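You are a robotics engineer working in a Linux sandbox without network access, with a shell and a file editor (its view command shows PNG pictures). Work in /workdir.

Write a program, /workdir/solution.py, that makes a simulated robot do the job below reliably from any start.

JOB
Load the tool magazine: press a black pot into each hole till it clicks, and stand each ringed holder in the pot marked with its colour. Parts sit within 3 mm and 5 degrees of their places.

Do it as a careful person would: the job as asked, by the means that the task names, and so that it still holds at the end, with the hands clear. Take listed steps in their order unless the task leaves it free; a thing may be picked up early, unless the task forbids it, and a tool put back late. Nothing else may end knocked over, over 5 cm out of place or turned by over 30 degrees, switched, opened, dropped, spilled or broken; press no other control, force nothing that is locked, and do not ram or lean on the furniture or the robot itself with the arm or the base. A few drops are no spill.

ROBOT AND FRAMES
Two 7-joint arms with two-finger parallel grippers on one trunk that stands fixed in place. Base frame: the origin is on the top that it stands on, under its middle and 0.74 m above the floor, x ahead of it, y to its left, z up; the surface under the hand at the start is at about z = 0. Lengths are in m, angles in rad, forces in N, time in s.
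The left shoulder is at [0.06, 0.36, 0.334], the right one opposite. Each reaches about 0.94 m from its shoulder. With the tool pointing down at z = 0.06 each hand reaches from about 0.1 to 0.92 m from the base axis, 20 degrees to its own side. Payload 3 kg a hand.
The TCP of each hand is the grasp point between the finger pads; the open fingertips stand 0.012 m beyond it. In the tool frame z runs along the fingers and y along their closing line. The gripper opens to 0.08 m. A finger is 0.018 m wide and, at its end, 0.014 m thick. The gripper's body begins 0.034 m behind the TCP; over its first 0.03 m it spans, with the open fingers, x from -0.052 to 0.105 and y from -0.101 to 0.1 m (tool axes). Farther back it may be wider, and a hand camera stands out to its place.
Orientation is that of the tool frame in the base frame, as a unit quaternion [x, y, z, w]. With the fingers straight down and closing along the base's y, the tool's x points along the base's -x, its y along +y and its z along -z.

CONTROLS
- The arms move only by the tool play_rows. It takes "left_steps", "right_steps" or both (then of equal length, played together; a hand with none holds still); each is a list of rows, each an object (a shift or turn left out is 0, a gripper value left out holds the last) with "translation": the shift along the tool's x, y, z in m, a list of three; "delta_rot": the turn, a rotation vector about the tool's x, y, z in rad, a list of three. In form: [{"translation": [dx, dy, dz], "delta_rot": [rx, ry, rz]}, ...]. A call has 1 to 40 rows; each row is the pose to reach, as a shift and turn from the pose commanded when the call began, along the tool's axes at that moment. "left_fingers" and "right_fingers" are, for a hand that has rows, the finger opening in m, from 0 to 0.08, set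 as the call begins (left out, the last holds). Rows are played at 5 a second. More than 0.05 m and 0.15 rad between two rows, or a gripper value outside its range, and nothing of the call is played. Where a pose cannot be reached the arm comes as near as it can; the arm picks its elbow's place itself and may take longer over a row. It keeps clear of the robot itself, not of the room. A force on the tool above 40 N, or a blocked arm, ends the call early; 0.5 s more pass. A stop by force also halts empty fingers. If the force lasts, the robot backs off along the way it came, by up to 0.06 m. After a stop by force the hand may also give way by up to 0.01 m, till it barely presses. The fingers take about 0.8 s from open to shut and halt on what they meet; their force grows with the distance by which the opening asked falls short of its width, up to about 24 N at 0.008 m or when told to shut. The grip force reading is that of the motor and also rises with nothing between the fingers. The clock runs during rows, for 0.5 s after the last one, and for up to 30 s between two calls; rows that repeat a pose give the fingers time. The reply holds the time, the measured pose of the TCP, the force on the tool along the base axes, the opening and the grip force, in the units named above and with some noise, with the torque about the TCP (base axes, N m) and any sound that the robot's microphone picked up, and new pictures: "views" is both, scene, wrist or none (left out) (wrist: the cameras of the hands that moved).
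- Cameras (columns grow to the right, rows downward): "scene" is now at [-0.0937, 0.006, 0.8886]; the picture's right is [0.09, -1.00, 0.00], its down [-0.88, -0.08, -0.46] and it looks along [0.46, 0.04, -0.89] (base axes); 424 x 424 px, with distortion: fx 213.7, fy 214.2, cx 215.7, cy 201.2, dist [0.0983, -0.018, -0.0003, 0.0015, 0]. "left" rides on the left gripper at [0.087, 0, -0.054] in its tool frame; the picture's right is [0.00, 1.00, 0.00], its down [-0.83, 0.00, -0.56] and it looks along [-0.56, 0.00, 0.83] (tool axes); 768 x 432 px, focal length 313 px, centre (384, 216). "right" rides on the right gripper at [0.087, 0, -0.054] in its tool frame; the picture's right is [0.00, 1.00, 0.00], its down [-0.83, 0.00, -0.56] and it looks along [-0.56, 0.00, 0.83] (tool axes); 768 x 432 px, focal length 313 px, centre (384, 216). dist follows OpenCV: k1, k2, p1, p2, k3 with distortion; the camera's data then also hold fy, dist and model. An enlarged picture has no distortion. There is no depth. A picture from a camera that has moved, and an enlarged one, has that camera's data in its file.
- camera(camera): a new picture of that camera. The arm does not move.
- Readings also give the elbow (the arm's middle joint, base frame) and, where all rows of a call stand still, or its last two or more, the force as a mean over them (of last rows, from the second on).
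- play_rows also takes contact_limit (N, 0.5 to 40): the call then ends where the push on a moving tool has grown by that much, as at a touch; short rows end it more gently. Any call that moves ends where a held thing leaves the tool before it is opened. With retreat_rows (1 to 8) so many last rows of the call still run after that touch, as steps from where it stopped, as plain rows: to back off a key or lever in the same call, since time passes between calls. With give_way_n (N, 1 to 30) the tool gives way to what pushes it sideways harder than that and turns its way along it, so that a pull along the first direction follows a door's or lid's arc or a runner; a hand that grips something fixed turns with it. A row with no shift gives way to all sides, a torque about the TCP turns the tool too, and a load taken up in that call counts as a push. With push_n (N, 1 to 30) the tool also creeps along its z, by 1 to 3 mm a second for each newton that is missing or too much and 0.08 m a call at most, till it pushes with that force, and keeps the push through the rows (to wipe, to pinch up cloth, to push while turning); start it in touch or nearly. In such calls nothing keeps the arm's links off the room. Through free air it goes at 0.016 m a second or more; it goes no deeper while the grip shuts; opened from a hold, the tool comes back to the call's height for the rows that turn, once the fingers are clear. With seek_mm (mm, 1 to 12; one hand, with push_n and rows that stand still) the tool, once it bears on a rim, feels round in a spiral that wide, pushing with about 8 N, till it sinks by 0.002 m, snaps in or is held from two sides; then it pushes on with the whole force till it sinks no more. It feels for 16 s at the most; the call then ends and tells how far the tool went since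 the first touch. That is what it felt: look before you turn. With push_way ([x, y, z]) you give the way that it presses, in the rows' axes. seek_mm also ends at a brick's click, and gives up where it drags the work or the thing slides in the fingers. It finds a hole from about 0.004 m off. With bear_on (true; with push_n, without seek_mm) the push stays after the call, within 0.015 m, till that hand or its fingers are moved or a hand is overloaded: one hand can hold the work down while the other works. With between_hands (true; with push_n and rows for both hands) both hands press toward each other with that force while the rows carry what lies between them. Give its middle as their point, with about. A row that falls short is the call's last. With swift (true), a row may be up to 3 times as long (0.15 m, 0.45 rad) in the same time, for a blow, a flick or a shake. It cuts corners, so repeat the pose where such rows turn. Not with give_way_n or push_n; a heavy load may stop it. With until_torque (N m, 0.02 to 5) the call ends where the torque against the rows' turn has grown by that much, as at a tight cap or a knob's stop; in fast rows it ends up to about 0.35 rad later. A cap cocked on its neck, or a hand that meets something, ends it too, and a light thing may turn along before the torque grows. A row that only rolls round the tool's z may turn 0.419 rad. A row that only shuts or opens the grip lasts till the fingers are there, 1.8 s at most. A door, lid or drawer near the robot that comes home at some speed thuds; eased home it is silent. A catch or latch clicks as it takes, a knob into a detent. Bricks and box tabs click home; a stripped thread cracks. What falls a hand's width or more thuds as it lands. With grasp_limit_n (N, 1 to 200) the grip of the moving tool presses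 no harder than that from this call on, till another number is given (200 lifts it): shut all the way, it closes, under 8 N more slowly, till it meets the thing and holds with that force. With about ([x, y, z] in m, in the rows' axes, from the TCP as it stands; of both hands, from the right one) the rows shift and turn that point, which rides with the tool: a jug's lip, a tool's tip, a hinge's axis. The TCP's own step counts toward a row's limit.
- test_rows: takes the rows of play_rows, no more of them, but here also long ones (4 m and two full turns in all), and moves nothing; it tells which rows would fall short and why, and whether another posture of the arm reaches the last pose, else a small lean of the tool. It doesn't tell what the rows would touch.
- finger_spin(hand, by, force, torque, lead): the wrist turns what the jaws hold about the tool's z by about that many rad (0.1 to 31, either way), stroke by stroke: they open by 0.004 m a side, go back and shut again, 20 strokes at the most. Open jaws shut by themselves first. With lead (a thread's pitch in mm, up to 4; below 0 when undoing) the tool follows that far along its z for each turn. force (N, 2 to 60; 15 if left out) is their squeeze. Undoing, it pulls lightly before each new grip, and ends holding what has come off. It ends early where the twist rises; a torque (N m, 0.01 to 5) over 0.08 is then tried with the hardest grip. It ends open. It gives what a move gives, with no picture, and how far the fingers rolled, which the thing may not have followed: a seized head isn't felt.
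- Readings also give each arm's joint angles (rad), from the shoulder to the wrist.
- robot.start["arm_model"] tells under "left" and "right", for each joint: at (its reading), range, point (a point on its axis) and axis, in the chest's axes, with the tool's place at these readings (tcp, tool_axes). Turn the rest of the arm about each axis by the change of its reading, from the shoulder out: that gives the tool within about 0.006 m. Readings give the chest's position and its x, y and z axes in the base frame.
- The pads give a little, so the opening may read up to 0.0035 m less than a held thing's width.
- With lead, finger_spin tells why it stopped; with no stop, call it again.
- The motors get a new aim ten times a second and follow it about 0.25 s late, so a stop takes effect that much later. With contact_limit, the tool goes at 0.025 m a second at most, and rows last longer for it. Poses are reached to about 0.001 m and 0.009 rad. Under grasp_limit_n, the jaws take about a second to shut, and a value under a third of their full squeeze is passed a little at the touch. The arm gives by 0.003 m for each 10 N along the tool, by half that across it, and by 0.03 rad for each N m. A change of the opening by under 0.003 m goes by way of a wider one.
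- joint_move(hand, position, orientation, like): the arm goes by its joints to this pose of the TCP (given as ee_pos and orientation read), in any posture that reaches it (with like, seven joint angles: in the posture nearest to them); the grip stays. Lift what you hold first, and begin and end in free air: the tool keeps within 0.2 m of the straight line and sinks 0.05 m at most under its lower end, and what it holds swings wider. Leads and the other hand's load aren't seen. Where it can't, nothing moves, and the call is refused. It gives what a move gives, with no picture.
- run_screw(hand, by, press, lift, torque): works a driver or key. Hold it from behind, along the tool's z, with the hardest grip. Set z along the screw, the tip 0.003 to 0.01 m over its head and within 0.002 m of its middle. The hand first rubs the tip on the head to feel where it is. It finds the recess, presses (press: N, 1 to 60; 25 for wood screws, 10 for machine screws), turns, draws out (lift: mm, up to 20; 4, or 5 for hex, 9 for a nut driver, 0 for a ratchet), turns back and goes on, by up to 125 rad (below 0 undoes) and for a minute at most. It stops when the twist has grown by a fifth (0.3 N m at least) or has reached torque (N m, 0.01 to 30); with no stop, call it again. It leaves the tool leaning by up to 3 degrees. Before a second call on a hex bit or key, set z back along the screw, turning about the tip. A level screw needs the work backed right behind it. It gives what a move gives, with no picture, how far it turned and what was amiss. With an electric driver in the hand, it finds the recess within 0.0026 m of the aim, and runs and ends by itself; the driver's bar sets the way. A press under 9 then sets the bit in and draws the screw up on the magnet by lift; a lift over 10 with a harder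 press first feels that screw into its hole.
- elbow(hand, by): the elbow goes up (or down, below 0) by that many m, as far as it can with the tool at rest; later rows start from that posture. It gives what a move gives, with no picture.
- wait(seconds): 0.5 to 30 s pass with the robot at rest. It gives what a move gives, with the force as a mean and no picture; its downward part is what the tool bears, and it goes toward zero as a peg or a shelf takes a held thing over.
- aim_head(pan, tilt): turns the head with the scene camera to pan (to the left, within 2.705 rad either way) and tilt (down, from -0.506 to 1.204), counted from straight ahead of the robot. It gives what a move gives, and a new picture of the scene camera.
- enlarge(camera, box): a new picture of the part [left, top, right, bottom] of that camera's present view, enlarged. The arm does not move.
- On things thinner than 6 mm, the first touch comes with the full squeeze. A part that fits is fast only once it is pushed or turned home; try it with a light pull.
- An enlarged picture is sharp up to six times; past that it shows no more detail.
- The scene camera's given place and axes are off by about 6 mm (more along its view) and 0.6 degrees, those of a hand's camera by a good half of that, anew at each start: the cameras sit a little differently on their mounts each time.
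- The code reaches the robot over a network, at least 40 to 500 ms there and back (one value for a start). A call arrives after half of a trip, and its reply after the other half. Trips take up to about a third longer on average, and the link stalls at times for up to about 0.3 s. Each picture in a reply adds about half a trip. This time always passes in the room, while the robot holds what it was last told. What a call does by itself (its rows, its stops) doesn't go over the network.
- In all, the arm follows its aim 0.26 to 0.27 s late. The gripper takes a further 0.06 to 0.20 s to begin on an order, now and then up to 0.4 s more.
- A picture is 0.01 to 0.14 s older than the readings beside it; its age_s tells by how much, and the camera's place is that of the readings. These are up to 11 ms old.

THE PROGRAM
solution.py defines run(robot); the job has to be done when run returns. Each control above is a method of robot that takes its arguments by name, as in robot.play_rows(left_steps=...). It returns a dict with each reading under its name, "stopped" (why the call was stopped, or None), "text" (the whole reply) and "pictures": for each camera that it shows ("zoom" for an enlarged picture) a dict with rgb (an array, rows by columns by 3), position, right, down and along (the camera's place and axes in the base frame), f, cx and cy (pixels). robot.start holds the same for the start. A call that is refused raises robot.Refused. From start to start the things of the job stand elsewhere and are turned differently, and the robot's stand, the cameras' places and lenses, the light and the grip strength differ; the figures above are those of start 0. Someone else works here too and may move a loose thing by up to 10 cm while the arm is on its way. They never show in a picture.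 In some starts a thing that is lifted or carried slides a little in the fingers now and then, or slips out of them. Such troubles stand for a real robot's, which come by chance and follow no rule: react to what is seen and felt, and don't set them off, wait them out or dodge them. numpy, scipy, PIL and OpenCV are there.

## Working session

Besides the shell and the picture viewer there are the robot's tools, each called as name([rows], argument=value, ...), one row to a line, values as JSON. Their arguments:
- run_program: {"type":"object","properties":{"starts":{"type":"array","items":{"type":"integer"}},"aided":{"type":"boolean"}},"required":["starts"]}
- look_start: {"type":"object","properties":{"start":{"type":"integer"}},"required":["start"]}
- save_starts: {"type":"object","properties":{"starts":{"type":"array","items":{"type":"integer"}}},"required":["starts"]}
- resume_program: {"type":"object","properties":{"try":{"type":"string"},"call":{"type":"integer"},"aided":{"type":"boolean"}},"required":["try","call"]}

Start 0 reads:
time: 0.0
left_ee_pos: [0.6174, 0.2814, 0.2691]
left_orientation: [0.0, 1.0, 0.0, 0.0]
left_force: [0.2, 0.2, -1.0]
left_moment: [-0.02, 0.02, 0.01]
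left_opening: 0.0798
left_finger_force: 0.1
left_joint angles: [0.077, 0.113, 0.065, 2.096, -0.009, 0.932, 0.147]
left_elbow: [0.177, 0.3467, 0.6404]
right_ee_pos: [0.5426, -0.197, 0.3228]
right_orientation: [0.0, 1.0, 0.0, 0.0]
right_force: [0.0, 0.6, -0.1]
right_moment: [-0.02, -0.02, -0.01]
right_opening: 0.0798
right_finger_force: 0.0
right_joint angles: [0.225, -0.103, 0.098, 2.215, 0.012, 1.03, 0.316]
right_elbow: [0.1052, -0.3417, 0.6547]
chest position: [-0.0001, -0.0001, 0.3341]
chest axes: [[1.0, 0.0004, 0.0], [-0.0004, 1.0, 0.0], [0.0, 0.0, 1.0]]
head pan, tilt: [0.091, 1.089]
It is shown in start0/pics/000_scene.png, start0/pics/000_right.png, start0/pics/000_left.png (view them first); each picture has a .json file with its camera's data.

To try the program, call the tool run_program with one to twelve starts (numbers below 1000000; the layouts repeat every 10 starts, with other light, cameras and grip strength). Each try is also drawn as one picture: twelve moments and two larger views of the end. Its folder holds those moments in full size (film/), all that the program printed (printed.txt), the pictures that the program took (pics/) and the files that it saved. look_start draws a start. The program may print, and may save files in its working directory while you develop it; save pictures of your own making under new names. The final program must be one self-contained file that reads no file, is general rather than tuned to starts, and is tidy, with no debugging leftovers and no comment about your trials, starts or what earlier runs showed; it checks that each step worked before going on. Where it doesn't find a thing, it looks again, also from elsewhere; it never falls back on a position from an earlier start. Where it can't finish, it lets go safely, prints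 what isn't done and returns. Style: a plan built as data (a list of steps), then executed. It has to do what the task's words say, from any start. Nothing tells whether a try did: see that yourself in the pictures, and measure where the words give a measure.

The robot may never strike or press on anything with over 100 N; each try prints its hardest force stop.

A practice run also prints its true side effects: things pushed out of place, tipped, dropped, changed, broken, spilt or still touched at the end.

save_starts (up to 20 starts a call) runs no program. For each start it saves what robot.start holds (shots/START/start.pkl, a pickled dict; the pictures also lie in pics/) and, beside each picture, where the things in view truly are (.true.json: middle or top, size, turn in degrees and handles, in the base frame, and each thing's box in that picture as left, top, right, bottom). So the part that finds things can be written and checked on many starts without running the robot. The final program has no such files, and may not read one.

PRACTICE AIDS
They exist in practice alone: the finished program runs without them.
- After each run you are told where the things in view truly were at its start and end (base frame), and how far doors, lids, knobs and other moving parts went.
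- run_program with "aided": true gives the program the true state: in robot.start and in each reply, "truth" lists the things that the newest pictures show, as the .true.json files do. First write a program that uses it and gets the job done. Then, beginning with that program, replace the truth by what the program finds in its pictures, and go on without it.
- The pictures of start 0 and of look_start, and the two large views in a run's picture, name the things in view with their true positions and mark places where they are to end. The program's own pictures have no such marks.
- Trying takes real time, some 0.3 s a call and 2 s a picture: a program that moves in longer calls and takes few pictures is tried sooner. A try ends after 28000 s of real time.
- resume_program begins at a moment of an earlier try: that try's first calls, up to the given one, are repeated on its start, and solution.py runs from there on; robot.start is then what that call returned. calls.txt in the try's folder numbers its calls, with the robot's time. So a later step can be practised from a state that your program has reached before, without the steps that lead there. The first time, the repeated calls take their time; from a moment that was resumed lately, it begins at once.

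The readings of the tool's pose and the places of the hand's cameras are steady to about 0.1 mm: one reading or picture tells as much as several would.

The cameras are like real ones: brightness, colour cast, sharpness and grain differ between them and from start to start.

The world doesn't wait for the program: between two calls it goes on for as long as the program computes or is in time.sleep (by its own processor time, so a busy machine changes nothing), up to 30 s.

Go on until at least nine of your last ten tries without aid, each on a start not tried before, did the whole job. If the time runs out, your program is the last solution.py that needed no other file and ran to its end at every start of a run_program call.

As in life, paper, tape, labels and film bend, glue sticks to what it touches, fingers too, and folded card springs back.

```bash
cd /workdir; ls -laR . | head -50; cat start0/pics/*.json; nproc; free -g
```

```text
.:
total 16
drwxr-xr-x  4 agent agent 4096 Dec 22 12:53 .
drwxr-xr-x 22 root  root  4096 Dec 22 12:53 ..
drwxr-xr-x  2 agent agent 4096 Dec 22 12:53 pics
drwxr-xr-x  3 agent agent 4096 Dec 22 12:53 start0

./pics:
total 8
drwxr-xr-x 2 agent agent 4096 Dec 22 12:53 .
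drwxr-xr-x 4 agent agent 4096 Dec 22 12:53 ..

./start0:
total 12
drwxr-xr-x 3 agent agent 4096 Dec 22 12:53 .
drwxr-xr-x 4 agent agent 4096 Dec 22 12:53 ..
drwxr-xr-x 2 agent agent 4096 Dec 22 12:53 pics

./start0/pics:
total 1032
drwxr-xr-x 2 agent agent   4096 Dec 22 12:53 .
drwxr-xr-x 3 agent agent   4096 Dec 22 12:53 ..
-rw-r--r-- 1 agent agent    196 Jan  1  1970 000_left.json
-rw-r--r-- 1 agent agent 388675 Jan  1  1970 000_left.png
-rw-r--r-- 1 agent agent    197 Jan  1  1970 000_right.json
-rw-r--r-- 1 agent agent 371404 Jan  1  1970 000_right.png
-rw-r--r-- 1 agent agent    276 Jan  1  1970 000_scene.json
-rw-r--r-- 1 agent agent 270675 Jan  1  1970 000_scene.png
{"position": [0.5305, 0.2812, 0.3229], "right": [-0.0006, 1.0, -0.0001], "down": [0.8272, 0.0006, 0.5618], "along": [0.5618, 0.0002, -0.8272], "f": 313.4, "cx": 384.0, "cy": 216.0, "age_s": 0.036}{"position": [0.4558, -0.1982, 0.3769], "right": [-0.0008, 1.0, -0.0005], "down": [0.8272, 0.0008, 0.5618], "along": [0.5618, 0.0001, -0.8272], "f": 313.4, "cx": 384.0, "cy": 216.0, "age_s": 0.047}{"position": [-0.0937, 0.006, 0.8886], "right": [0.0911, -0.9958, 0.0], "down": [-0.8826, -0.0807, -0.4631], "along": [0.4612, 0.0422, -0.8863], "f": 213.7, "cx": 215.7, "cy": 201.2, "fy": 214.2, "dist": [0.0983, -0.018, -0.0003, 0.0015, 0], "model": "radial", "age_s": 0.049}2
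               total        used        free      shared  buff/cache   available
Mem:               3           0           3           0           0           3
Swap:              0           0           0
```

View /workdir/start0/pics/000_scene.png

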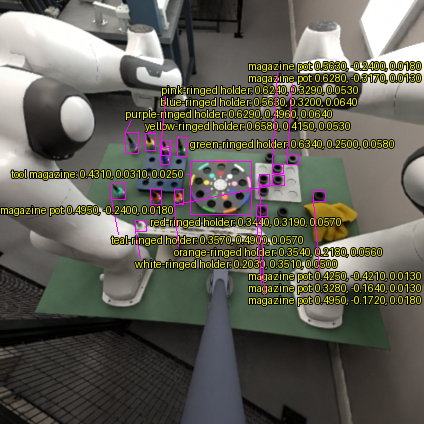

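View /workdir/start0/pics/000_right.png

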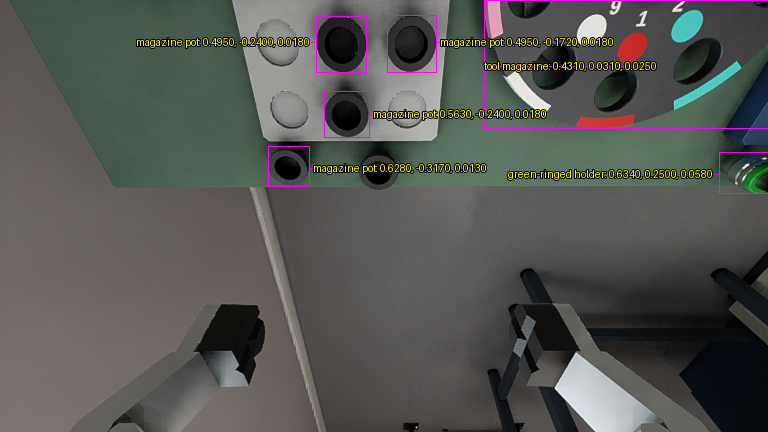

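View /workdir/start0/pics/000_left.png

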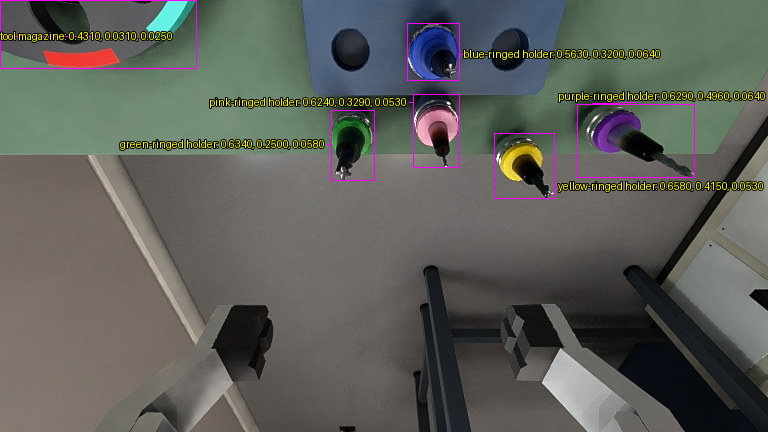

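save_starts(starts=[0,1,2,3,4,5,6,7,8,9,10,11,12,13,14,15,16,17,18,19])

```text
shots/0: start.pkl, pics/000_scene.true.json, pics/000_right.true.json, pics/000_left.true.json
shots/1: start.pkl, pics/000_scene.true.json, pics/000_right.true.json, pics/000_left.true.json
shots/2: start.pkl, pics/000_scene.true.json, pics/000_right.true.json, pics/000_left.true.json
shots/3: start.pkl, pics/000_scene.true.json, pics/000_right.true.json, pics/000_left.true.json
shots/4: start.pkl, pics/000_scene.true.json, pics/000_right.true.json, pics/000_left.true.json
shots/5: start.pkl, pics/000_scene.true.json, pics/000_right.true.json, pics/000_left.true.json
shots/6: start.pkl, pics/000_scene.true.json, pics/000_right.true.json, pics/000_left.true.json
shots/7: start.pkl, pics/000_scene.true.json, pics/000_right.true.json, pics/000_left.true.json
shots/8: start.pkl, pics/000_scene.true.json, pics/000_right.true.json, pics/000_left.true.json
shots/9: start.pkl, pics/000_scene.true.json, pics/000_right.true.json, pics/000_left.true.json
shots/10: start.pkl, pics/000_scene.true.json, pics/000_right.true.json, pics/000_left.true.json
shots/11: start.pkl, pics/000_scene.true.json, pics/000_right.true.json, pics/000_left.true.json
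shots/12: start.pkl, pics/000_scene.true.json, pics/000_right.true.json, pics/000_left.true.json
shots/13: start.pkl, pics/000_scene.true.json, pics/000_right.true.json, pics/000_left.true.json
shots/14: start.pkl, pics/000_scene.true.json, pics/000_right.true.json, pics/000_left.true.json
shots/15: start.pkl, pics/000_scene.true.json, pics/000_right.true.json, pics/000_left.true.json
shots/16: start.pkl, pics/000_scene.true.json, pics/000_right.true.json, pics/000_left.true.json
shots/17: start.pkl, pics/000_scene.true.json, pics/000_right.true.json, pics/000_left.true.json
shots/18: start.pkl, pics/000_scene.true.json, pics/000_right.true.json, pics/000_left.true.json
shots/19: start.pkl, pics/000_scene.true.json, pics/000_right.true.json, pics/000_left.true.json
```

look_start(start=1)

```text
time: 0.0
left_ee_pos: [0.6056, 0.3441, 0.3506]
left_orientation: [0.0, 1.0, 0.0, 0.0]
left_force: [-0.2, 0.1, 0.2]
left_moment: [0.0, -0.02, 0.0]
left_opening: 0.0801
left_finger_force: 0.0
left_joint angles: [0.033, -0.019, -0.003, 2.044, 0.0, 1.117, 0.03]
left_elbow: [0.1363, 0.3568, 0.6509]
right_ee_pos: [0.5716, -0.2316, 0.3589]
right_orientation: [0.0, 1.0, 0.0, 0.0]
right_force: [-0.5, -0.1, 0.9]
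right_moment: [-0.02, 0.0, 0.03]
right_opening: 0.0802
right_finger_force: 0.0
right_joint angles: [0.138, -0.08, 0.105, 2.093, 0.009, 1.129, 0.239]
right_elbow: [0.1161, -0.3442, 0.6554]
chest position: [-0.0001, -0.0, 0.3341]
chest axes: [[1.0, 0.0004, 0.0], [-0.0004, 1.0, 0.0], [0.0, 0.0, 1.0]]
head pan, tilt: [0.08, 1.028]
pictures: runs/002_start1/pics/000_scene.png, runs/002_start1/pics/000_right.png, runs/002_start1/pics/000_left.png
```

```bash
cd /workdir; ls -R shots/0; cat shots/0/pics/000_scene.true.json; echo; cat shots/0/pics/000_left.true.json; python3 -c "
import pickle
d=pickle.load(open('shots/0/start.pkl','rb'))
for k,v in d.items():
    if k!='pictures': print(k, v)
for k,v in d['pictures'].items(): print(k,{a:(b.shape if a=='rgb' else b) for a,b in v.items()})
"; python3 --version; pip list 2>/dev/null
```

```text
shots/0:
pics
start.pkl

shots/0/pics:
000_left.json
000_left.png
000_left.true.json
000_right.json
000_right.png
000_right.true.json
000_scene.json
000_scene.png
000_scene.true.json
{"time_s": 0.0, "things": [{"name": "tool magazine", "centre": [0.431, 0.031, 0.025], "size": [0.284, 0.284, 0.049], "yaw": 92.0, "tilt": 0, "foot_top_z": [0.0, 0.049], "box": [190, 161, 251, 214]}, {"name": "red-ringed holder", "centre": [0.344, 0.319, 0.057], "size": [0.04, 0.04, 0.114], "yaw": 37.0, "tilt": 0, "foot_top_z": [0.0, 0.114], "box": [150, 188, 161, 204]}, {"name": "teal-ringed holder", "centre": [0.357, 0.49, 0.057], "size": [0.04, 0.04, 0.114], "yaw": -139.0, "tilt": 0, "foot_top_z": [0.0, 0.114], "box": [111, 183, 125, 199]}, {"name": "yellow-ringed holder", "centre": [0.658, 0.415, 0.053], "size": [0.04, 0.04, 0.105], "yaw": 133.0, "tilt": 0, "foot_top_z": [0.0, 0.105], "box": [145, 133, 155, 150]}, {"name": "purple-ringed holder", "centre":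 [0.629, 0.496, 0.064], "size": [0.04, 0.04, 0.128], "yaw": 95.0, "tilt": 0, "foot_top_z": [0.0, 0.128], "box": [125, 132, 138, 153]}, {"name": "green-ringed holder", "centre": [0.634, 0.25, 0.058], "size": [0.04, 0.04, 0.116], "yaw": 92.0, "tilt": 0, "foot_top_z": [0.0, 0.116], "box": [177, 137, 186, 156]}, {"name": "orange-ringed holder", "centre": [0.354, 0.218, 0.056], "size": [0.04, 0.04, 0.112], "yaw": 102.0, "tilt": 0, "foot_top_z": [0.0, 0.112], "box": [174, 189, 183, 204]}, {"name": "blue-ringed holder", "centre": [0.563, 0.32, 0.064], "size": [0.04, 0.04, 0.116], "yaw": 90.0, "tilt": 0, "foot_top_z": [0.006, 0.122], "box": [160, 147, 169, 164]}, {"name": "pink-ringed holder", "centre": [0.624, 0.329, 0.053], "size": [0.04, 0.04, 0.102], "yaw": -95.0, "tilt": 12, "foot_top_z": [-0.002, 0.107], "box": [161, 140, 170, 155]}, {"name": "white-ringed holder", "centre": [0.203, 0.351, 0.05], "size": [0.04, 0.04, 0.1], "yaw": 16.0, "tilt": 0, "foot_top_z": [0.0, 0.1], "box": [135, 220, 146, 231]}, {"name": "magazine pot", "centre": [0.628, -0.317, 0.013], "size": [0.048, 0.048, 0.026], "yaw": 88.0, "tilt": 0, "foot_top_z": [0.0, 0.026], "box": [287, 154, 298, 164]}, {"name": "magazine pot", "centre": [0.563, -0.24, 0.018], "size": [0.048, 0.048, 0.026], "yaw": 90.0, "tilt": 0, "foot_top_z": [0.005, 0.031], "box": [272, 164, 283, 173]}, {"name": "magazine pot", "centre": [0.425, -0.421, 0.013], "size": [0.048, 0.048, 0.026], "yaw": -29.0, "tilt": 0, "foot_top_z": [0.0, 0.026], "box": [313, 191, 325, 201]}, {"name": "magazine pot", "centre": [0.328, -0.164, 0.013], "size": [0.048, 0.048, 0.026], "yaw": 170.0, "tilt": 0, "foot_top_z": [0.0, 0.026], "box": [256, 205, 267, 216]}, {"name": "magazine pot", "centre": [0.495, -0.24, 0.018], "size": [0.048, 0.048, 0.026], "yaw":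 90.0, "tilt": 0, "foot_top_z": [0.005, 0.031], "box": [272, 175, 284, 185]}, {"name": "magazine pot", "centre": [0.495, -0.172, 0.018], "size": [0.048, 0.048, 0.026], "yaw": 90.0, "tilt": 0, "foot_top_z": [0.005, 0.031], "box": [259, 174, 269, 185]}]}
{"time_s": 0.0, "things": [{"name": "tool magazine", "centre": [0.431, 0.031, 0.025], "size": [0.284, 0.284, 0.049], "yaw": 92.0, "tilt": 0, "foot_top_z": [0.0, 0.049], "box": [0, 0, 196, 68]}, {"name": "red-ringed holder", "centre": [0.344, 0.319, 0.057], "size": [0.04, 0.04, 0.114], "yaw": 37.0, "tilt": 0, "foot_top_z": [0.0, 0.114]}, {"name": "teal-ringed holder", "centre": [0.357, 0.49, 0.057], "size": [0.04, 0.04, 0.114], "yaw": -139.0, "tilt": 0, "foot_top_z": [0.0, 0.114]}, {"name": "yellow-ringed holder", "centre": [0.658, 0.415, 0.053], "size": [0.04, 0.04, 0.105], "yaw": 133.0, "tilt": 0, "foot_top_z": [0.0, 0.105], "box": [494, 133, 554, 198]}, {"name": "purple-ringed holder", "centre": [0.629, 0.496, 0.064], "size": [0.04, 0.04, 0.128], "yaw": 95.0, "tilt": 0, "foot_top_z": [0.0, 0.128], "box": [577, 104, 694, 177]}, {"name": "green-ringed holder", "centre": [0.634, 0.25, 0.058], "size": [0.04, 0.04, 0.116], "yaw": 92.0, "tilt": 0, "foot_top_z": [0.0, 0.116], "box": [331, 110, 374, 180]}, {"name": "orange-ringed holder", "centre": [0.354, 0.218, 0.056], "size": [0.04, 0.04, 0.112], "yaw": 102.0, "tilt": 0, "foot_top_z": [0.0, 0.112]}, {"name": "blue-ringed holder", "centre": [0.563, 0.32, 0.064], "size": [0.04, 0.04, 0.116], "yaw": 90.0, "tilt": 0, "foot_top_z": [0.006, 0.122], "box": [407, 23, 459, 80]}, {"name": "pink-ringed holder", "centre": [0.624, 0.329, 0.053], "size": [0.04, 0.04, 0.102], "yaw": -95.0, "tilt": 12, "foot_top_z": [-0.002, 0.107], "box": [413, 94, 459, 167]}, {"name": "white-ringed holder",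 "centre": [0.203, 0.351, 0.05], "size": [0.04, 0.04, 0.1], "yaw": 16.0, "tilt": 0, "foot_top_z": [0.0, 0.1]}, {"name": "magazine pot", "centre": [0.628, -0.317, 0.013], "size": [0.048, 0.048, 0.026], "yaw": 88.0, "tilt": 0, "foot_top_z": [0.0, 0.026]}, {"name": "magazine pot", "centre": [0.563, -0.24, 0.018], "size": [0.048, 0.048, 0.026], "yaw": 90.0, "tilt": 0, "foot_top_z": [0.005, 0.031]}, {"name": "magazine pot", "centre": [0.425, -0.421, 0.013], "size": [0.048, 0.048, 0.026], "yaw": -29.0, "tilt": 0, "foot_top_z": [0.0, 0.026]}, {"name": "magazine pot", "centre": [0.328, -0.164, 0.013], "size": [0.048, 0.048, 0.026], "yaw": 170.0, "tilt": 0, "foot_top_z": [0.0, 0.026]}, {"name": "magazine pot", "centre": [0.495, -0.24, 0.018], "size": [0.048, 0.048, 0.026], "yaw": 90.0, "tilt": 0, "foot_top_z": [0.005, 0.031]}, {"name": "magazine pot", "centre": [0.495, -0.172, 0.018], "size": [0.048, 0.048, 0.026], "yaw": 90.0, "tilt": 0, "foot_top_z": [0.005, 0.031]}]}stopped None
text time: 0.0
left_ee_pos: [0.6174, 0.2814, 0.2691]
left_orientation: [0.0, 1.0, 0.0, 0.0]
left_force: [0.2, 0.2, -1.0]
left_moment: [-0.02, 0.02, 0.01]
left_opening: 0.0798
left_finger_force: 0.1
left_joint angles: [0.077, 0.113, 0.065, 2.096, -0.009, 0.932, 0.147]
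left_elbow: [0.177, 0.3467, 0.6404]
right_ee_pos: [0.5426, -0.197, 0.3228]
right_orientation: [0.0, 1.0, 0.0, 0.0]
right_force: [0.0, 0.6, -0.1]
right_moment: [-0.02, -0.02, -0.01]
right_opening: 0.0798
right_finger_force: 0.0
right_joint angles: [0.225, -0.103, 0.098, 2.215, 0.012, 1.03, 0.316]
right_elbow: [0.1052, -0.3417, 0.6547]
chest position: [-0.0001, -0.0001, 0.3341]
chest axes: [[1.0, 0.0004, 0.0], [-0.0004, 1.0, 0.0], [0.0, 0.0, 1.0]]
head pan, tilt: [0.091, 1.089]
time 0.0
left_ee_pos [0.6174, 0.2814, 0.2691]
left_orientation [0.0, 1.0, 0.0, 0.0]
left_force [0.2, 0.2, -1.0]
left_moment [-0.02, 0.02, 0.01]
left_opening 0.0798
left_finger_force 0.1
left_joint angles [0.077, 0.113, 0.065, 2.096, -0.009, 0.932, 0.147]
left_elbow [0.177, 0.3467, 0.6404]
right_ee_pos [0.5426, -0.197, 0.3228]
right_orientation [0.0, 1.0, 0.0, 0.0]
right_force [0.0, 0.6, -0.1]
right_moment [-0.02, -0.02, -0.01]
right_opening 0.0798
right_finger_force 0.0
right_joint angles [0.225, -0.103, 0.098, 2.215, 0.012, 1.03, 0.316]
right_elbow [0.1052, -0.3417, 0.6547]
chest position [-0.0001, -0.0001, 0.3341]
chest axes [[1.0, 0.0004, 0.0], [-0.0004, 1.0, 0.0], [0.0, 0.0, 1.0]]
head pan, tilt [0.091, 1.089]
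arm_model {'left': {'at': [0.07679, 0.11257, 0.0651, 2.09684, -0.00908, 0.93235, 0.14731], 'range': [[-2.86234, 2.86234], [-1.72788, 1.72788], [-2.86234, 2.86234], [0.10472, 3.03687], [-2.86234, 2.86234], [-0.57596, 3.12414], [-3.64774, 2.07694]], 'point': [[0.06, 0.36, 0.0], [0.06, 0.36, 0.0], [0.0954, 0.3573, 0.314], [0.1766, 0.3456, 0.3048], [0.5303, 0.294, 0.1422], [0.5303, 0.294, 0.1422], [0.6174, 0.2812, 0.0352]], 'axis': [[0.0, 0.0, -1.0], [0.0768, 0.997, 0.0], [-0.112, 0.0086, -0.9937], [0.141, 0.99, -0.0073], [-0.7944, 0.1176, 0.596], [0.1464, 0.9892, 0.0], [0.0, 0.0, 1.0]], 'slides': [False, False, False, False, False, False, False], 'tcp': [0.6174, 0.2812, -0.0648], 'tool_axes': [[-1.0, -0.0004, 0.0], [-0.0003, 1.0, 0.0], [0.0, 0.0, -1.0]]}, 'right': {'at': [0.22497, -0.10367, 0.09791, 2.21517, 0.01187, 1.02974, 0.3159], 'range': [[-2.86234, 2.86234], [-1.72788, 1.72788], [-2.86234, 2.86234], [0.10472, 3.03687], [-2.86234, 2.86234], [-0.57596, 3.12414], [-3.64774, 2.07694]], 'point': [[0.06, -0.36, 0.0], [0.06, -0.36, 0.0], [0.0281, -0.3673, 0.3143], [0.1059, -0.3412, 0.3228], [0.4588, -0.2247, 0.1958], [0.4588, -0.2247, 0.1958], [0.5424, -0.1973, 0.0888]], 'axis': [[0.0, 0.0, 1.0], [-0.2231, 0.9748, 0.0], [-0.101, -0.0231, 0.9946], [-0.3169, 0.9484, -0.0101], [0.8146, 0.2667, -0.515], [-0.3111, 0.9504, 0.0], [0.0, 0.0, -1.0]], 'slides': [False, False, False, False, False, False, False], 'tcp': [0.5424, -0.1973, -0.0112], 'tool_axes': [[-1.0, -0.0004, 0.0], [-0.0004, 1.0, 0.0], [0.0, 0.0, -1.0]]}}
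scene {'position': array([-0.0937,  0.006 ,  0.8886]), 'right': array([ 0.0911, -0.9958,  0.    ]), 'down': array([-0.8826, -0.0807, -0.4631]), 'along': array([ 0.4612,  0.0422, -0.8863]), 'f': 213.7, 'cx': 215.7, 'cy': 201.2, 'fy': 214.2, 'dist': array([ 0.0983, -0.018 , -0.0003,  0.0015,  0.    ]), 'model': 'radial', 'age_s': 0.049, 'rgb': (424, 424, 3)}
right {'position': array([ 0.4558, -0.1982,  0.3769]), 'right': array([-8.e-04,  1.e+00, -5.e-04]), 'down': array([8.272e-01, 8.000e-04, 5.618e-01]), 'along': array([ 5.618e-01,  1.000e-04, -8.272e-01]), 'f': 313.4, 'cx': 384.0, 'cy': 216.0, 'age_s': 0.047, 'rgb': (432, 768, 3)}
left {'position': array([0.5305, 0.2812, 0.3229]), 'right': array([-6.e-04,  1.e+00, -1.e-04]), 'down': array([8.272e-01, 6.000e-04, 5.618e-01]), 'along': array([ 5.618e-01,  2.000e-04, -8.272e-01]), 'f': 313.4, 'cx': 384.0, 'cy': 216.0, 'age_s': 0.036, 'rgb': (432, 768, 3)}
Python 3.13.15
```

View /workdir/runs/002_start1/pics/000_scene.png

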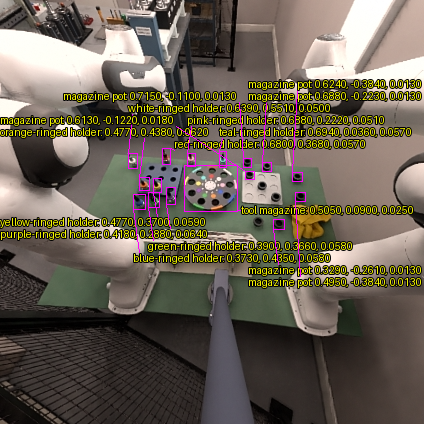

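```bash
cd /workdir; mkdir -p v; python3 -c "
import pickle, json, numpy as np, cv2
from PIL import Image
print(cv2.__version__, np.__version__)
ims=[]
for s in range(10):
    d=pickle.load(open(f'shots/{s}/start.pkl','rb'))
    im=d['pictures']['scene']['rgb']
    ims.append(cv2.resize(im[110:270,80:350],None,fx=3,fy=3,interpolation=cv2.INTER_CUBIC))
    print('---',s,d['head pan, tilt'],d['pictures']['scene']['position'],d['left_ee_pos'],d['right_ee_pos'],d['chest position'], d['pictures']['scene']['f'],d['pictures']['left']['f'],d['pictures']['right']['f'])
    t=json.load(open(f'shots/{s}/pics/000_scene.true.json'))
    for x in t['things']: print('  ',x['name'],x['centre'],x['size'],x['yaw'],x['tilt'],x['foot_top_z'], {k:v for k,v in x.items() if k not in ('name','centre','size','yaw','tilt','foot_top_z','box')})
Image.fromarray(np.vstack([np.hstack(ims[i:i+2]) for i in (0,2,4)])).save('v/a.png')
Image.fromarray(np.vstack([np.hstack(ims[i:i+2]) for i in (6,8)])).save('v/b.png')
"
```

```text
4.12.0 2.3.5
--- 0 [0.091, 1.089] [-0.0937  0.006   0.8886] [0.6174, 0.2814, 0.2691] [0.5426, -0.197, 0.3228] [-0.0001, -0.0001, 0.3341] 213.7 313.4 313.4
   tool magazine [0.431, 0.031, 0.025] [0.284, 0.284, 0.049] 92.0 0 [0.0, 0.049] {}
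   red-ringed holder [0.344, 0.319, 0.057] [0.04, 0.04, 0.114] 37.0 0 [0.0, 0.114] {}
   teal-ringed holder [0.357, 0.49, 0.057] [0.04, 0.04, 0.114] -139.0 0 [0.0, 0.114] {}
   yellow-ringed holder [0.658, 0.415, 0.053] [0.04, 0.04, 0.105] 133.0 0 [0.0, 0.105] {}
   purple-ringed holder [0.629, 0.496, 0.064] [0.04, 0.04, 0.128] 95.0 0 [0.0, 0.128] {}
   green-ringed holder [0.634, 0.25, 0.058] [0.04, 0.04, 0.116] 92.0 0 [0.0, 0.116] {}
   orange-ringed holder [0.354, 0.218, 0.056] [0.04, 0.04, 0.112] 102.0 0 [0.0, 0.112] {}
   blue-ringed holder [0.563, 0.32, 0.064] [0.04, 0.04, 0.116] 90.0 0 [0.006, 0.122] {}
   pink-ringed holder [0.624, 0.329, 0.053] [0.04, 0.04, 0.102] -95.0 12 [-0.002, 0.107] {}
   white-ringed holder [0.203, 0.351, 0.05] [0.04, 0.04, 0.1] 16.0 0 [0.0, 0.1] {}
   magazine pot [0.628, -0.317, 0.013] [0.048, 0.048, 0.026] 88.0 0 [0.0, 0.026] {}
   magazine pot [0.563, -0.24, 0.018] [0.048, 0.048, 0.026] 90.0 0 [0.005, 0.031] {}
   magazine pot [0.425, -0.421, 0.013] [0.048, 0.048, 0.026] -29.0 0 [0.0, 0.026] {}
   magazine pot [0.328, -0.164, 0.013] [0.048, 0.048, 0.026] 170.0 0 [0.0, 0.026] {}
   magazine pot [0.495, -0.24, 0.018] [0.048, 0.048, 0.026] 90.0 0 [0.005, 0.031] {}
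   magazine pot [0.495, -0.172, 0.018] [0.048, 0.048, 0.026] 90.0 0 [0.005, 0.031] {}
--- 1 [0.08, 1.028] [-0.0893  0.0056  0.8929] [0.6056, 0.3441, 0.3506] [0.5716, -0.2316, 0.3589] [-0.0001, -0.0, 0.3341] 190.5 313.4 313.4
   tool magazine [0.505, 0.09, 0.025] [0.284, 0.284, 0.049] 90.0 0 [0.0, 0.049] {}
   red-ringed holder [0.68, 0.368, 0.057] [0.04, 0.04, 0.114] 138.0 0 [0.0, 0.114] {}
   teal-ringed holder [0.694, 0.036, 0.057] [0.04, 0.04, 0.114] 155.0 0 [0.0, 0.114] {}
   yellow-ringed holder [0.477, 0.37, 0.059] [0.04, 0.04, 0.105] 90.0 0 [0.006, 0.111] {}
   purple-ringed holder [0.418, 0.288, 0.064] [0.04, 0.04, 0.128] 12.0 0 [0.0, 0.128] {}
   green-ringed holder [0.39, 0.366, 0.058] [0.04, 0.04, 0.116] 111.0 0 [0.0, 0.116] {}
   orange-ringed holder [0.477, 0.438, 0.062] [0.04, 0.04, 0.112] 90.0 0 [0.006, 0.118] {}
   blue-ringed holder [0.373, 0.435, 0.058] [0.04, 0.04, 0.116] 109.0 0 [0.0, 0.116] {}
   pink-ringed holder [0.688, 0.222, 0.051] [0.04, 0.04, 0.102] -130.0 0 [0.0, 0.102] {}
   white-ringed holder [0.639, 0.551, 0.05] [0.04, 0.04, 0.1] 165.0 0 [0.0, 0.1] {}
   magazine pot [0.688, -0.223, 0.013] [0.048, 0.048, 0.026] -152.0 0 [0.0, 0.026] {}
   magazine pot [0.715, -0.11, 0.013] [0.048, 0.048, 0.026] -151.0 0 [0.0, 0.026] {}
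   magazine pot [0.613, -0.122, 0.018] [0.048, 0.048, 0.026] 90.0 0 [0.005, 0.031] {}
   magazine pot [0.624, -0.384, 0.013] [0.048, 0.048, 0.026] 50.0 0 [0.0, 0.026] {}
   magazine pot [0.329, -0.261, 0.013] [0.048, 0.048, 0.026] -107.0 0 [0.0, 0.026] {}
   magazine pot [0.495, -0.384, 0.013] [0.048, 0.048, 0.026] -170.0 0 [0.0, 0.026] {}
--- 2 [0.106, 0.944] [-0.084   0.0081  0.8991] [0.4699, 0.4647, 0.3021] [0.5971, -0.0002, 0.3169] [-0.0, 0.0002, 0.334] 150.7 313.4 313.4
   tool magazine [0.495, 0.094, 0.025] [0.284, 0.284, 0.049] 88.0 0 [0.0, 0.049] {}
   red-ringed holder [0.623, 0.557, 0.057] [0.04, 0.04, 0.114] 175.0 0 [0.0, 0.114] {}
   teal-ringed holder [0.692, 0.287, 0.057] [0.04, 0.04, 0.114] -36.0 0 [0.0, 0.114] {}
   yellow-ringed holder [0.338, 0.412, 0.053] [0.04, 0.04, 0.105] 140.0 0 [0.0, 0.105] {}
   purple-ringed holder [0.556, 0.524, 0.064] [0.04, 0.04, 0.128] -25.0 0 [0.0, 0.128] {}
   green-ringed holder [0.684, 0.206, 0.058] [0.04, 0.04, 0.116] 11.0 0 [0.0, 0.116] {}
   orange-ringed holder [0.477, 0.438, 0.062] [0.04, 0.04, 0.112] 90.0 0 [0.006, 0.118] {}
   blue-ringed holder [0.697, 0.415, 0.058] [0.04, 0.04, 0.116] -22.0 0 [0.0, 0.116] {}
   pink-ringed holder [0.448, 0.529, 0.051] [0.04, 0.04, 0.102] -176.0 0 [0.0, 0.102] {}
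   white-ringed holder [0.361, 0.34, 0.05] [0.04, 0.04, 0.1] 42.0 0 [0.0, 0.1] {}
   magazine pot [0.613, -0.258, 0.018] [0.048, 0.048, 0.026] 90.0 0 [0.005, 0.031] {}
   magazine pot [0.687, -0.149, 0.013] [0.048, 0.048, 0.026] -67.0 0 [0.0, 0.026] {}
   magazine pot [0.613, -0.122, 0.018] [0.048, 0.048, 0.026] 90.0 0 [0.005, 0.031] {}
   magazine pot [0.545, -0.258, 0.018] [0.048, 0.048, 0.026] 90.0 0 [0.005, 0.031] {}
   magazine pot [0.391, -0.125, 0.013] [0.048, 0.048, 0.026] -170.0 0 [0.0, 0.026] {}
   magazine pot [0.545, -0.122, 0.018] [0.048, 0.048, 0.026] 90.0 0 [0.005, 0.031] {}
--- 3 [0.248, 0.808] [-0.0783  0.0208  0.9099] [0.4842, 0.2619, 0.332] [0.5805, -0.0978, 0.3188] [0.0001, -0.0001, 0.334] 159.6 313.4 313.4
   tool magazine [0.505, 0.09, 0.025] [0.284, 0.284, 0.049] 90.0 0 [0.0, 0.049] {}
   red-ringed holder [0.601, 0.585, 0.02] [0.04, 0.04, 0.114] 177.0 90 [-0.003, 0.043] {}
   teal-ringed holder [0.683, 0.213, 0.057] [0.04, 0.04, 0.114] -95.0 0 [0.0, 0.114] {}
   yellow-ringed holder [0.286, 0.358, 0.053] [0.04, 0.04, 0.105] 76.0 0 [0.0, 0.105] {}
   purple-ringed holder [0.693, 0.462, 0.064] [0.04, 0.04, 0.128] -147.0 0 [0.0, 0.128] {}
   green-ringed holder [0.695, 0.141, 0.058] [0.04, 0.04, 0.116] 178.0 0 [0.0, 0.116] {}
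   orange-ringed holder [0.477, 0.438, 0.062] [0.04, 0.04, 0.112] 90.0 0 [0.006, 0.118] {}
   blue-ringed holder [0.69, 0.387, 0.058] [0.04, 0.04, 0.116] -30.0 0 [0.0, 0.116] {}
   pink-ringed holder [0.372, 0.267, 0.051] [0.04, 0.04, 0.102] 90.0 0 [0.0, 0.102] {}
   white-ringed holder [0.347, 0.497, 0.05] [0.04, 0.04, 0.1] 177.0 0 [0.0, 0.1] {}
   magazine pot [0.509, -0.36, 0.013] [0.048, 0.048, 0.026] 97.0 0 [0.0, 0.026] {}
   magazine pot [0.613, -0.19, 0.018] [0.048, 0.048, 0.026] 90.0 0 [0.005, 0.031] {}
   magazine pot [0.698, -0.064, 0.013] [0.048, 0.048, 0.026] -119.0 0 [0.0, 0.026] {}
   magazine pot [0.545, -0.258, 0.018] [0.048, 0.048, 0.026] 90.0 0 [0.005, 0.031] {}
   magazine pot [0.372, -0.126, 0.013] [0.048, 0.048, 0.026] -84.0 0 [0.0, 0.026] {}
   magazine pot [0.649, -0.345, 0.013] [0.048, 0.048, 0.026] -165.0 0 [0.0, 0.026] {}
--- 4 [0.143, 0.962] [-0.0836  0.0111  0.895 ] [0.5462, 0.3027, 0.3118] [0.5542, -0.079, 0.2672] [-0.0001, -0.0, 0.3339] 191.6 313.4 313.4
   tool magazine [0.491, 0.09, 0.025] [0.284, 0.284, 0.049] 85.0 0 [0.0, 0.049] {}
   red-ringed holder [0.545, 0.438, 0.063] [0.04, 0.04, 0.114] 90.0 0 [0.006, 0.12] {}
   teal-ringed holder [0.71, 0.075, 0.057] [0.04, 0.04, 0.114] 137.0 0 [0.0, 0.114] {}
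   yellow-ringed holder [0.383, 0.424, 0.053] [0.04, 0.04, 0.105] 39.0 0 [0.0, 0.105] {}
   purple-ringed holder [0.546, 0.537, 0.064] [0.04, 0.04, 0.128] -166.0 0 [0.0, 0.128] {}
   green-ringed holder [0.355, 0.531, 0.058] [0.04, 0.04, 0.116] 62.0 0 [0.0, 0.116] {}
   orange-ringed holder [0.477, 0.438, 0.062] [0.04, 0.04, 0.112] 90.0 0 [0.006, 0.118] {}
   blue-ringed holder [0.681, 0.335, 0.058] [0.04, 0.04, 0.116] 79.0 0 [0.0, 0.116] {}
   pink-ringed holder [0.352, 0.294, 0.051] [0.04, 0.04, 0.102] -127.0 0 [0.0, 0.102] {}
   white-ringed holder [0.674, 0.502, 0.05] [0.04, 0.04, 0.1] -157.0 0 [0.0, 0.1] {}
   magazine pot [0.562, -0.394, 0.013] [0.048, 0.048, 0.026] 15.0 0 [0.0, 0.026] {}
   magazine pot [0.613, -0.19, 0.018] [0.048, 0.048, 0.026] 90.0 0 [0.005, 0.031] {}
   magazine pot [0.687, -0.189, 0.013] [0.048, 0.048, 0.026] -115.0 0 [0.0, 0.026] {}
   magazine pot [0.545, -0.258, 0.018] [0.048, 0.048, 0.026] 90.0 0 [0.005, 0.031] {}
   magazine pot [0.649, -0.339, 0.013] [0.048, 0.048, 0.026] 21.0 0 [0.0, 0.026] {}
   magazine pot [0.545, -0.122, 0.018] [0.048, 0.048, 0.026] 90.0 0 [0.005, 0.031] {}
--- 5 [0.195, 0.972] [-0.0868  0.0145  0.8969] [0.4623, 0.28, 0.3575] [0.5703, -0.1205, 0.2982] [-0.0, -0.0001, 0.334] 151.9 313.4 313.4
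   tool magazine [0.487, 0.089, 0.025] [0.284, 0.284, 0.049] 92.0 0 [0.0, 0.049] {}
   red-ringed holder [0.615, 0.554, 0.057] [0.04, 0.04, 0.114] -90.0 0 [0.0, 0.114] {}
   teal-ringed holder [0.613, 0.302, 0.063] [0.04, 0.04, 0.114] 90.0 0 [0.006, 0.12] {}
   yellow-ringed holder [0.679, 0.51, 0.053] [0.04, 0.04, 0.105] 30.0 0 [0.0, 0.105] {}
   purple-ringed holder [0.382, 0.507, 0.064] [0.04, 0.04, 0.128] 39.0 0 [0.0, 0.128] {}
   green-ringed holder [0.692, 0.26, 0.058] [0.04, 0.04, 0.116] -125.0 0 [0.0, 0.116] {}
   orange-ringed holder [0.278, 0.336, 0.056] [0.04, 0.04, 0.112] 61.0 0 [0.0, 0.112] {}
   blue-ringed holder [0.554, 0.566, 0.058] [0.04, 0.04, 0.116] 101.0 0 [0.0, 0.116] {}
   pink-ringed holder [0.37, 0.284, 0.051] [0.04, 0.04, 0.102] -62.0 0 [0.0, 0.102] {}
   white-ringed holder [0.688, 0.387, 0.05] [0.04, 0.04, 0.1] -128.0 0 [0.0, 0.1] {}
   magazine pot [0.613, -0.258, 0.018] [0.048, 0.048, 0.026] 90.0 0 [0.005, 0.031] {}
   magazine pot [0.68, -0.127, 0.013] [0.048, 0.048, 0.026] -146.0 0 [0.0, 0.026] {}
   magazine pot [0.694, -0.207, 0.013] [0.048, 0.048, 0.026] 113.0 0 [0.0, 0.026] {}
   magazine pot [0.703, -0.284, 0.013] [0.048, 0.048, 0.026] 165.0 0 [0.0, 0.026] {}
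   magazine pot [0.35, -0.249, 0.013] [0.048, 0.048, 0.026] -82.0 0 [0.0, 0.026] {}
   magazine pot [0.362, -0.149, 0.013] [0.048, 0.048, 0.026] -142.0 0 [0.0, 0.026] {}
--- 6 [0.101, 0.958] [-0.0849  0.0076  0.8979] [0.4783, 0.2237, 0.3522] [0.5718, -0.1084, 0.285] [-0.0, 0.0001, 0.3339] 207.7 313.4 313.4
   tool magazine [0.495, 0.08, 0.025] [0.284, 0.284, 0.049] 90.0 0 [0.0, 0.049] {}
   red-ringed holder [0.284, 0.365, 0.057] [0.04, 0.04, 0.114] -7.0 0 [0.0, 0.114] {}
   teal-ringed holder [0.613, 0.302, 0.063] [0.04, 0.04, 0.114] 90.0 0 [0.006, 0.12] {}
   yellow-ringed holder [0.351, 0.381, 0.019] [0.04, 0.04, 0.105] -105.0 93 [-0.007, 0.045] {}
   purple-ringed holder [0.691, 0.286, 0.064] [0.04, 0.04, 0.128] -61.0 0 [0.0, 0.128] {}
   green-ringed holder [0.6, 0.503, 0.058] [0.04, 0.04, 0.116] -138.0 0 [0.0, 0.116] {}
   orange-ringed holder [0.362, 0.339, 0.056] [0.04, 0.04, 0.112] -26.0 0 [0.0, 0.112] {}
   blue-ringed holder [0.519, 0.525, 0.058] [0.04, 0.04, 0.116] -28.0 0 [0.0, 0.116] {}
   pink-ringed holder [0.682, 0.145, 0.051] [0.04, 0.04, 0.102] -174.0 0 [0.0, 0.102] {}
   white-ringed holder [0.687, 0.493, 0.05] [0.04, 0.04, 0.1] -106.0 0 [0.0, 0.1] {}
   magazine pot [0.686, -0.163, 0.013] [0.048, 0.048, 0.026] 69.0 0 [0.0, 0.026] {}
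   magazine pot [0.613, -0.19, 0.018] [0.048, 0.048, 0.026] 90.0 0 [0.005, 0.031] {}
   magazine pot [0.691, -0.018, 0.013] [0.048, 0.048, 0.026] 90.0 0 [0.0, 0.026] {}
   magazine pot [0.709, -0.302, 0.013] [0.048, 0.048, 0.026] 93.0 0 [0.0, 0.026] {}
   magazine pot [0.381, -0.25, 0.013] [0.048, 0.048, 0.026] 151.0 0 [0.0, 0.026] {}
   magazine pot [0.545, -0.122, 0.018] [0.048, 0.048, 0.026] 90.0 0 [0.005, 0.031] {}
--- 7 [0.143, 0.929] [-0.0834  0.011   0.9002] [0.5433, 0.3251, 0.3522] [0.5002, -0.1704, 0.2946] [0.0001, -0.0002, 0.3339] 178.5 313.4 313.4
   tool magazine [0.502, 0.094, 0.025] [0.284, 0.284, 0.049] 88.0 0 [0.0, 0.049] {}
   red-ringed holder [0.545, 0.37, 0.063] [0.04, 0.04, 0.114] -61.0 0 [0.006, 0.12] {}
   teal-ringed holder [0.314, 0.406, 0.057] [0.04, 0.04, 0.114] 142.0 0 [0.0, 0.114] {}
   yellow-ringed holder [0.594, 0.59, 0.053] [0.04, 0.04, 0.105] -88.0 0 [0.0, 0.105] {}
   purple-ringed holder [0.688, 0.284, 0.064] [0.04, 0.04, 0.128] -179.0 0 [0.0, 0.128] {}
   green-ringed holder [0.678, 0.349, 0.058] [0.04, 0.04, 0.116] 170.0 0 [0.0, 0.116] {}
   orange-ringed holder [0.477, 0.438, 0.062] [0.04, 0.04, 0.112] 90.0 0 [0.006, 0.118] {}
   blue-ringed holder [0.327, 0.512, 0.058] [0.04, 0.04, 0.116] -79.0 0 [0.0, 0.116] {}
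   pink-ringed holder [0.389, 0.317, 0.051] [0.04, 0.04, 0.102] -53.0 0 [0.0, 0.102] {}
   white-ringed holder [0.655, 0.508, 0.05] [0.04, 0.04, 0.1] -103.0 0 [0.0, 0.1] {}
   magazine pot [0.47, -0.372, 0.013] [0.048, 0.048, 0.026] 98.0 0 [0.0, 0.026] {}
   magazine pot [0.575, -0.363, 0.013] [0.048, 0.048, 0.026] -55.0 0 [0.0, 0.026] {}
   magazine pot [0.477, -0.19, 0.018] [0.048, 0.048, 0.026] 87.0 0 [0.005, 0.031] {}
   magazine pot [0.545, -0.258, 0.018] [0.048, 0.048, 0.026] 90.0 0 [0.005, 0.031] {}
   magazine pot [0.687, -0.191, 0.013] [0.048, 0.048, 0.026] -65.0 0 [0.0, 0.026] {}
   magazine pot [0.705, -0.078, 0.013] [0.048, 0.048, 0.026] 160.0 0 [0.0, 0.026] {}
--- 8 [0.126, 0.963] [-0.0854  0.0093  0.8976] [0.5752, 0.2603, 0.2896] [0.6277, -0.2786, 0.2985] [0.0001, 0.0001, 0.334] 190.3 313.4 313.4
   tool magazine [0.505, 0.09, 0.025] [0.284, 0.284, 0.049] 90.0 0 [0.0, 0.049] {}
   red-ringed holder [0.545, 0.438, 0.063] [0.04, 0.04, 0.114] 90.0 0 [0.006, 0.12] {}
   teal-ringed holder [0.465, 0.521, 0.057] [0.04, 0.04, 0.114] 24.0 0 [0.0, 0.114] {}
   yellow-ringed holder [0.626, 0.559, 0.053] [0.04, 0.04, 0.105] 9.0 0 [0.0, 0.105] {}
   purple-ringed holder [0.37, 0.372, 0.064] [0.04, 0.04, 0.128] 63.0 0 [0.0, 0.128] {}
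   green-ringed holder [0.69, 0.074, 0.058] [0.04, 0.04, 0.116] -55.0 0 [0.0, 0.116] {}
   orange-ringed holder [0.556, 0.515, 0.056] [0.04, 0.04, 0.112] -158.0 0 [0.0, 0.112] {}
   blue-ringed holder [0.347, 0.299, 0.058] [0.04, 0.04, 0.116] 42.0 0 [0.0, 0.116] {}
   pink-ringed holder [0.477, 0.302, 0.057] [0.04, 0.04, 0.102] 90.0 0 [0.006, 0.108] {}
   white-ringed holder [0.684, 0.283, 0.05] [0.04, 0.04, 0.1] -99.0 0 [0.0, 0.1] {}
   magazine pot [0.583, -0.34, 0.013] [0.048, 0.048, 0.026] -4.0 0 [0.0, 0.026] {}
   magazine pot [0.389, -0.102, 0.013] [0.048, 0.048, 0.026] -170.0 0 [0.0, 0.026] {}
   magazine pot [0.664, -0.33, 0.013] [0.048, 0.048, 0.026] -32.0 0 [0.0, 0.026] {}
   magazine pot [0.675, -0.13, 0.013] [0.048, 0.048, 0.026] -52.0 0 [0.0, 0.026] {}
   magazine pot [0.545, -0.19, 0.018] [0.048, 0.048, 0.026] 90.0 0 [0.005, 0.031] {}
   magazine pot [0.363, -0.236, 0.013] [0.048, 0.048, 0.026] 69.0 0 [0.0, 0.026] {}
--- 9 [0.124, 0.944] [-0.0841  0.0095  0.899 ] [0.5097, 0.2295, 0.289] [0.6392, -0.2123, 0.3598] [0.0, -0.0, 0.334] 149.9 313.4 313.4
   tool magazine [0.505, 0.09, 0.025] [0.284, 0.284, 0.049] 90.0 0 [0.0, 0.049] {}
   red-ringed holder [0.391, 0.312, 0.057] [0.04, 0.04, 0.114] 67.0 0 [0.0, 0.114] {}
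   teal-ringed holder [0.556, 0.539, 0.057] [0.04, 0.04, 0.114] 4.0 0 [0.0, 0.114] {}
   yellow-ringed holder [0.642, 0.534, 0.053] [0.04, 0.04, 0.105] 86.0 0 [0.0, 0.105] {}
   purple-ringed holder [0.696, 0.335, 0.064] [0.04, 0.04, 0.128] -91.0 0 [0.0, 0.128] {}
   green-ringed holder [0.389, 0.53, 0.058] [0.04, 0.04, 0.116] -173.0 0 [0.0, 0.116] {}
   orange-ringed holder [0.477, 0.438, 0.062] [0.04, 0.04, 0.112] 90.0 0 [0.006, 0.118] {}
   blue-ringed holder [0.613, 0.37, 0.064] [0.04, 0.04, 0.116] 90.0 0 [0.006, 0.122] {}
   pink-ringed holder [0.477, 0.302, 0.057] [0.04, 0.04, 0.102] 90.0 0 [0.006, 0.108] {}
   white-ringed holder [0.331, 0.404, 0.05] [0.04, 0.04, 0.1] 171.0 0 [0.0, 0.1] {}
   magazine pot [0.715, 0.029, 0.013] [0.048, 0.048, 0.026] 156.0 0 [0.0, 0.026] {}
   magazine pot [0.613, -0.19, 0.018] [0.048, 0.048, 0.026] 90.0 0 [0.005, 0.031] {}
   magazine pot [0.621, -0.36, 0.013] [0.048, 0.048, 0.026] -169.0 0 [0.0, 0.026] {}
   magazine pot [0.691, -0.23, 0.013] [0.048, 0.048, 0.026] 14.0 0 [0.0, 0.026] {}
   magazine pot [0.545, -0.19, 0.018] [0.048, 0.048, 0.026] 90.0 0 [0.005, 0.031] {}
   magazine pot [0.686, -0.158, 0.013] [0.048, 0.048, 0.026] 3.0 0 [0.0, 0.026] {}
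```

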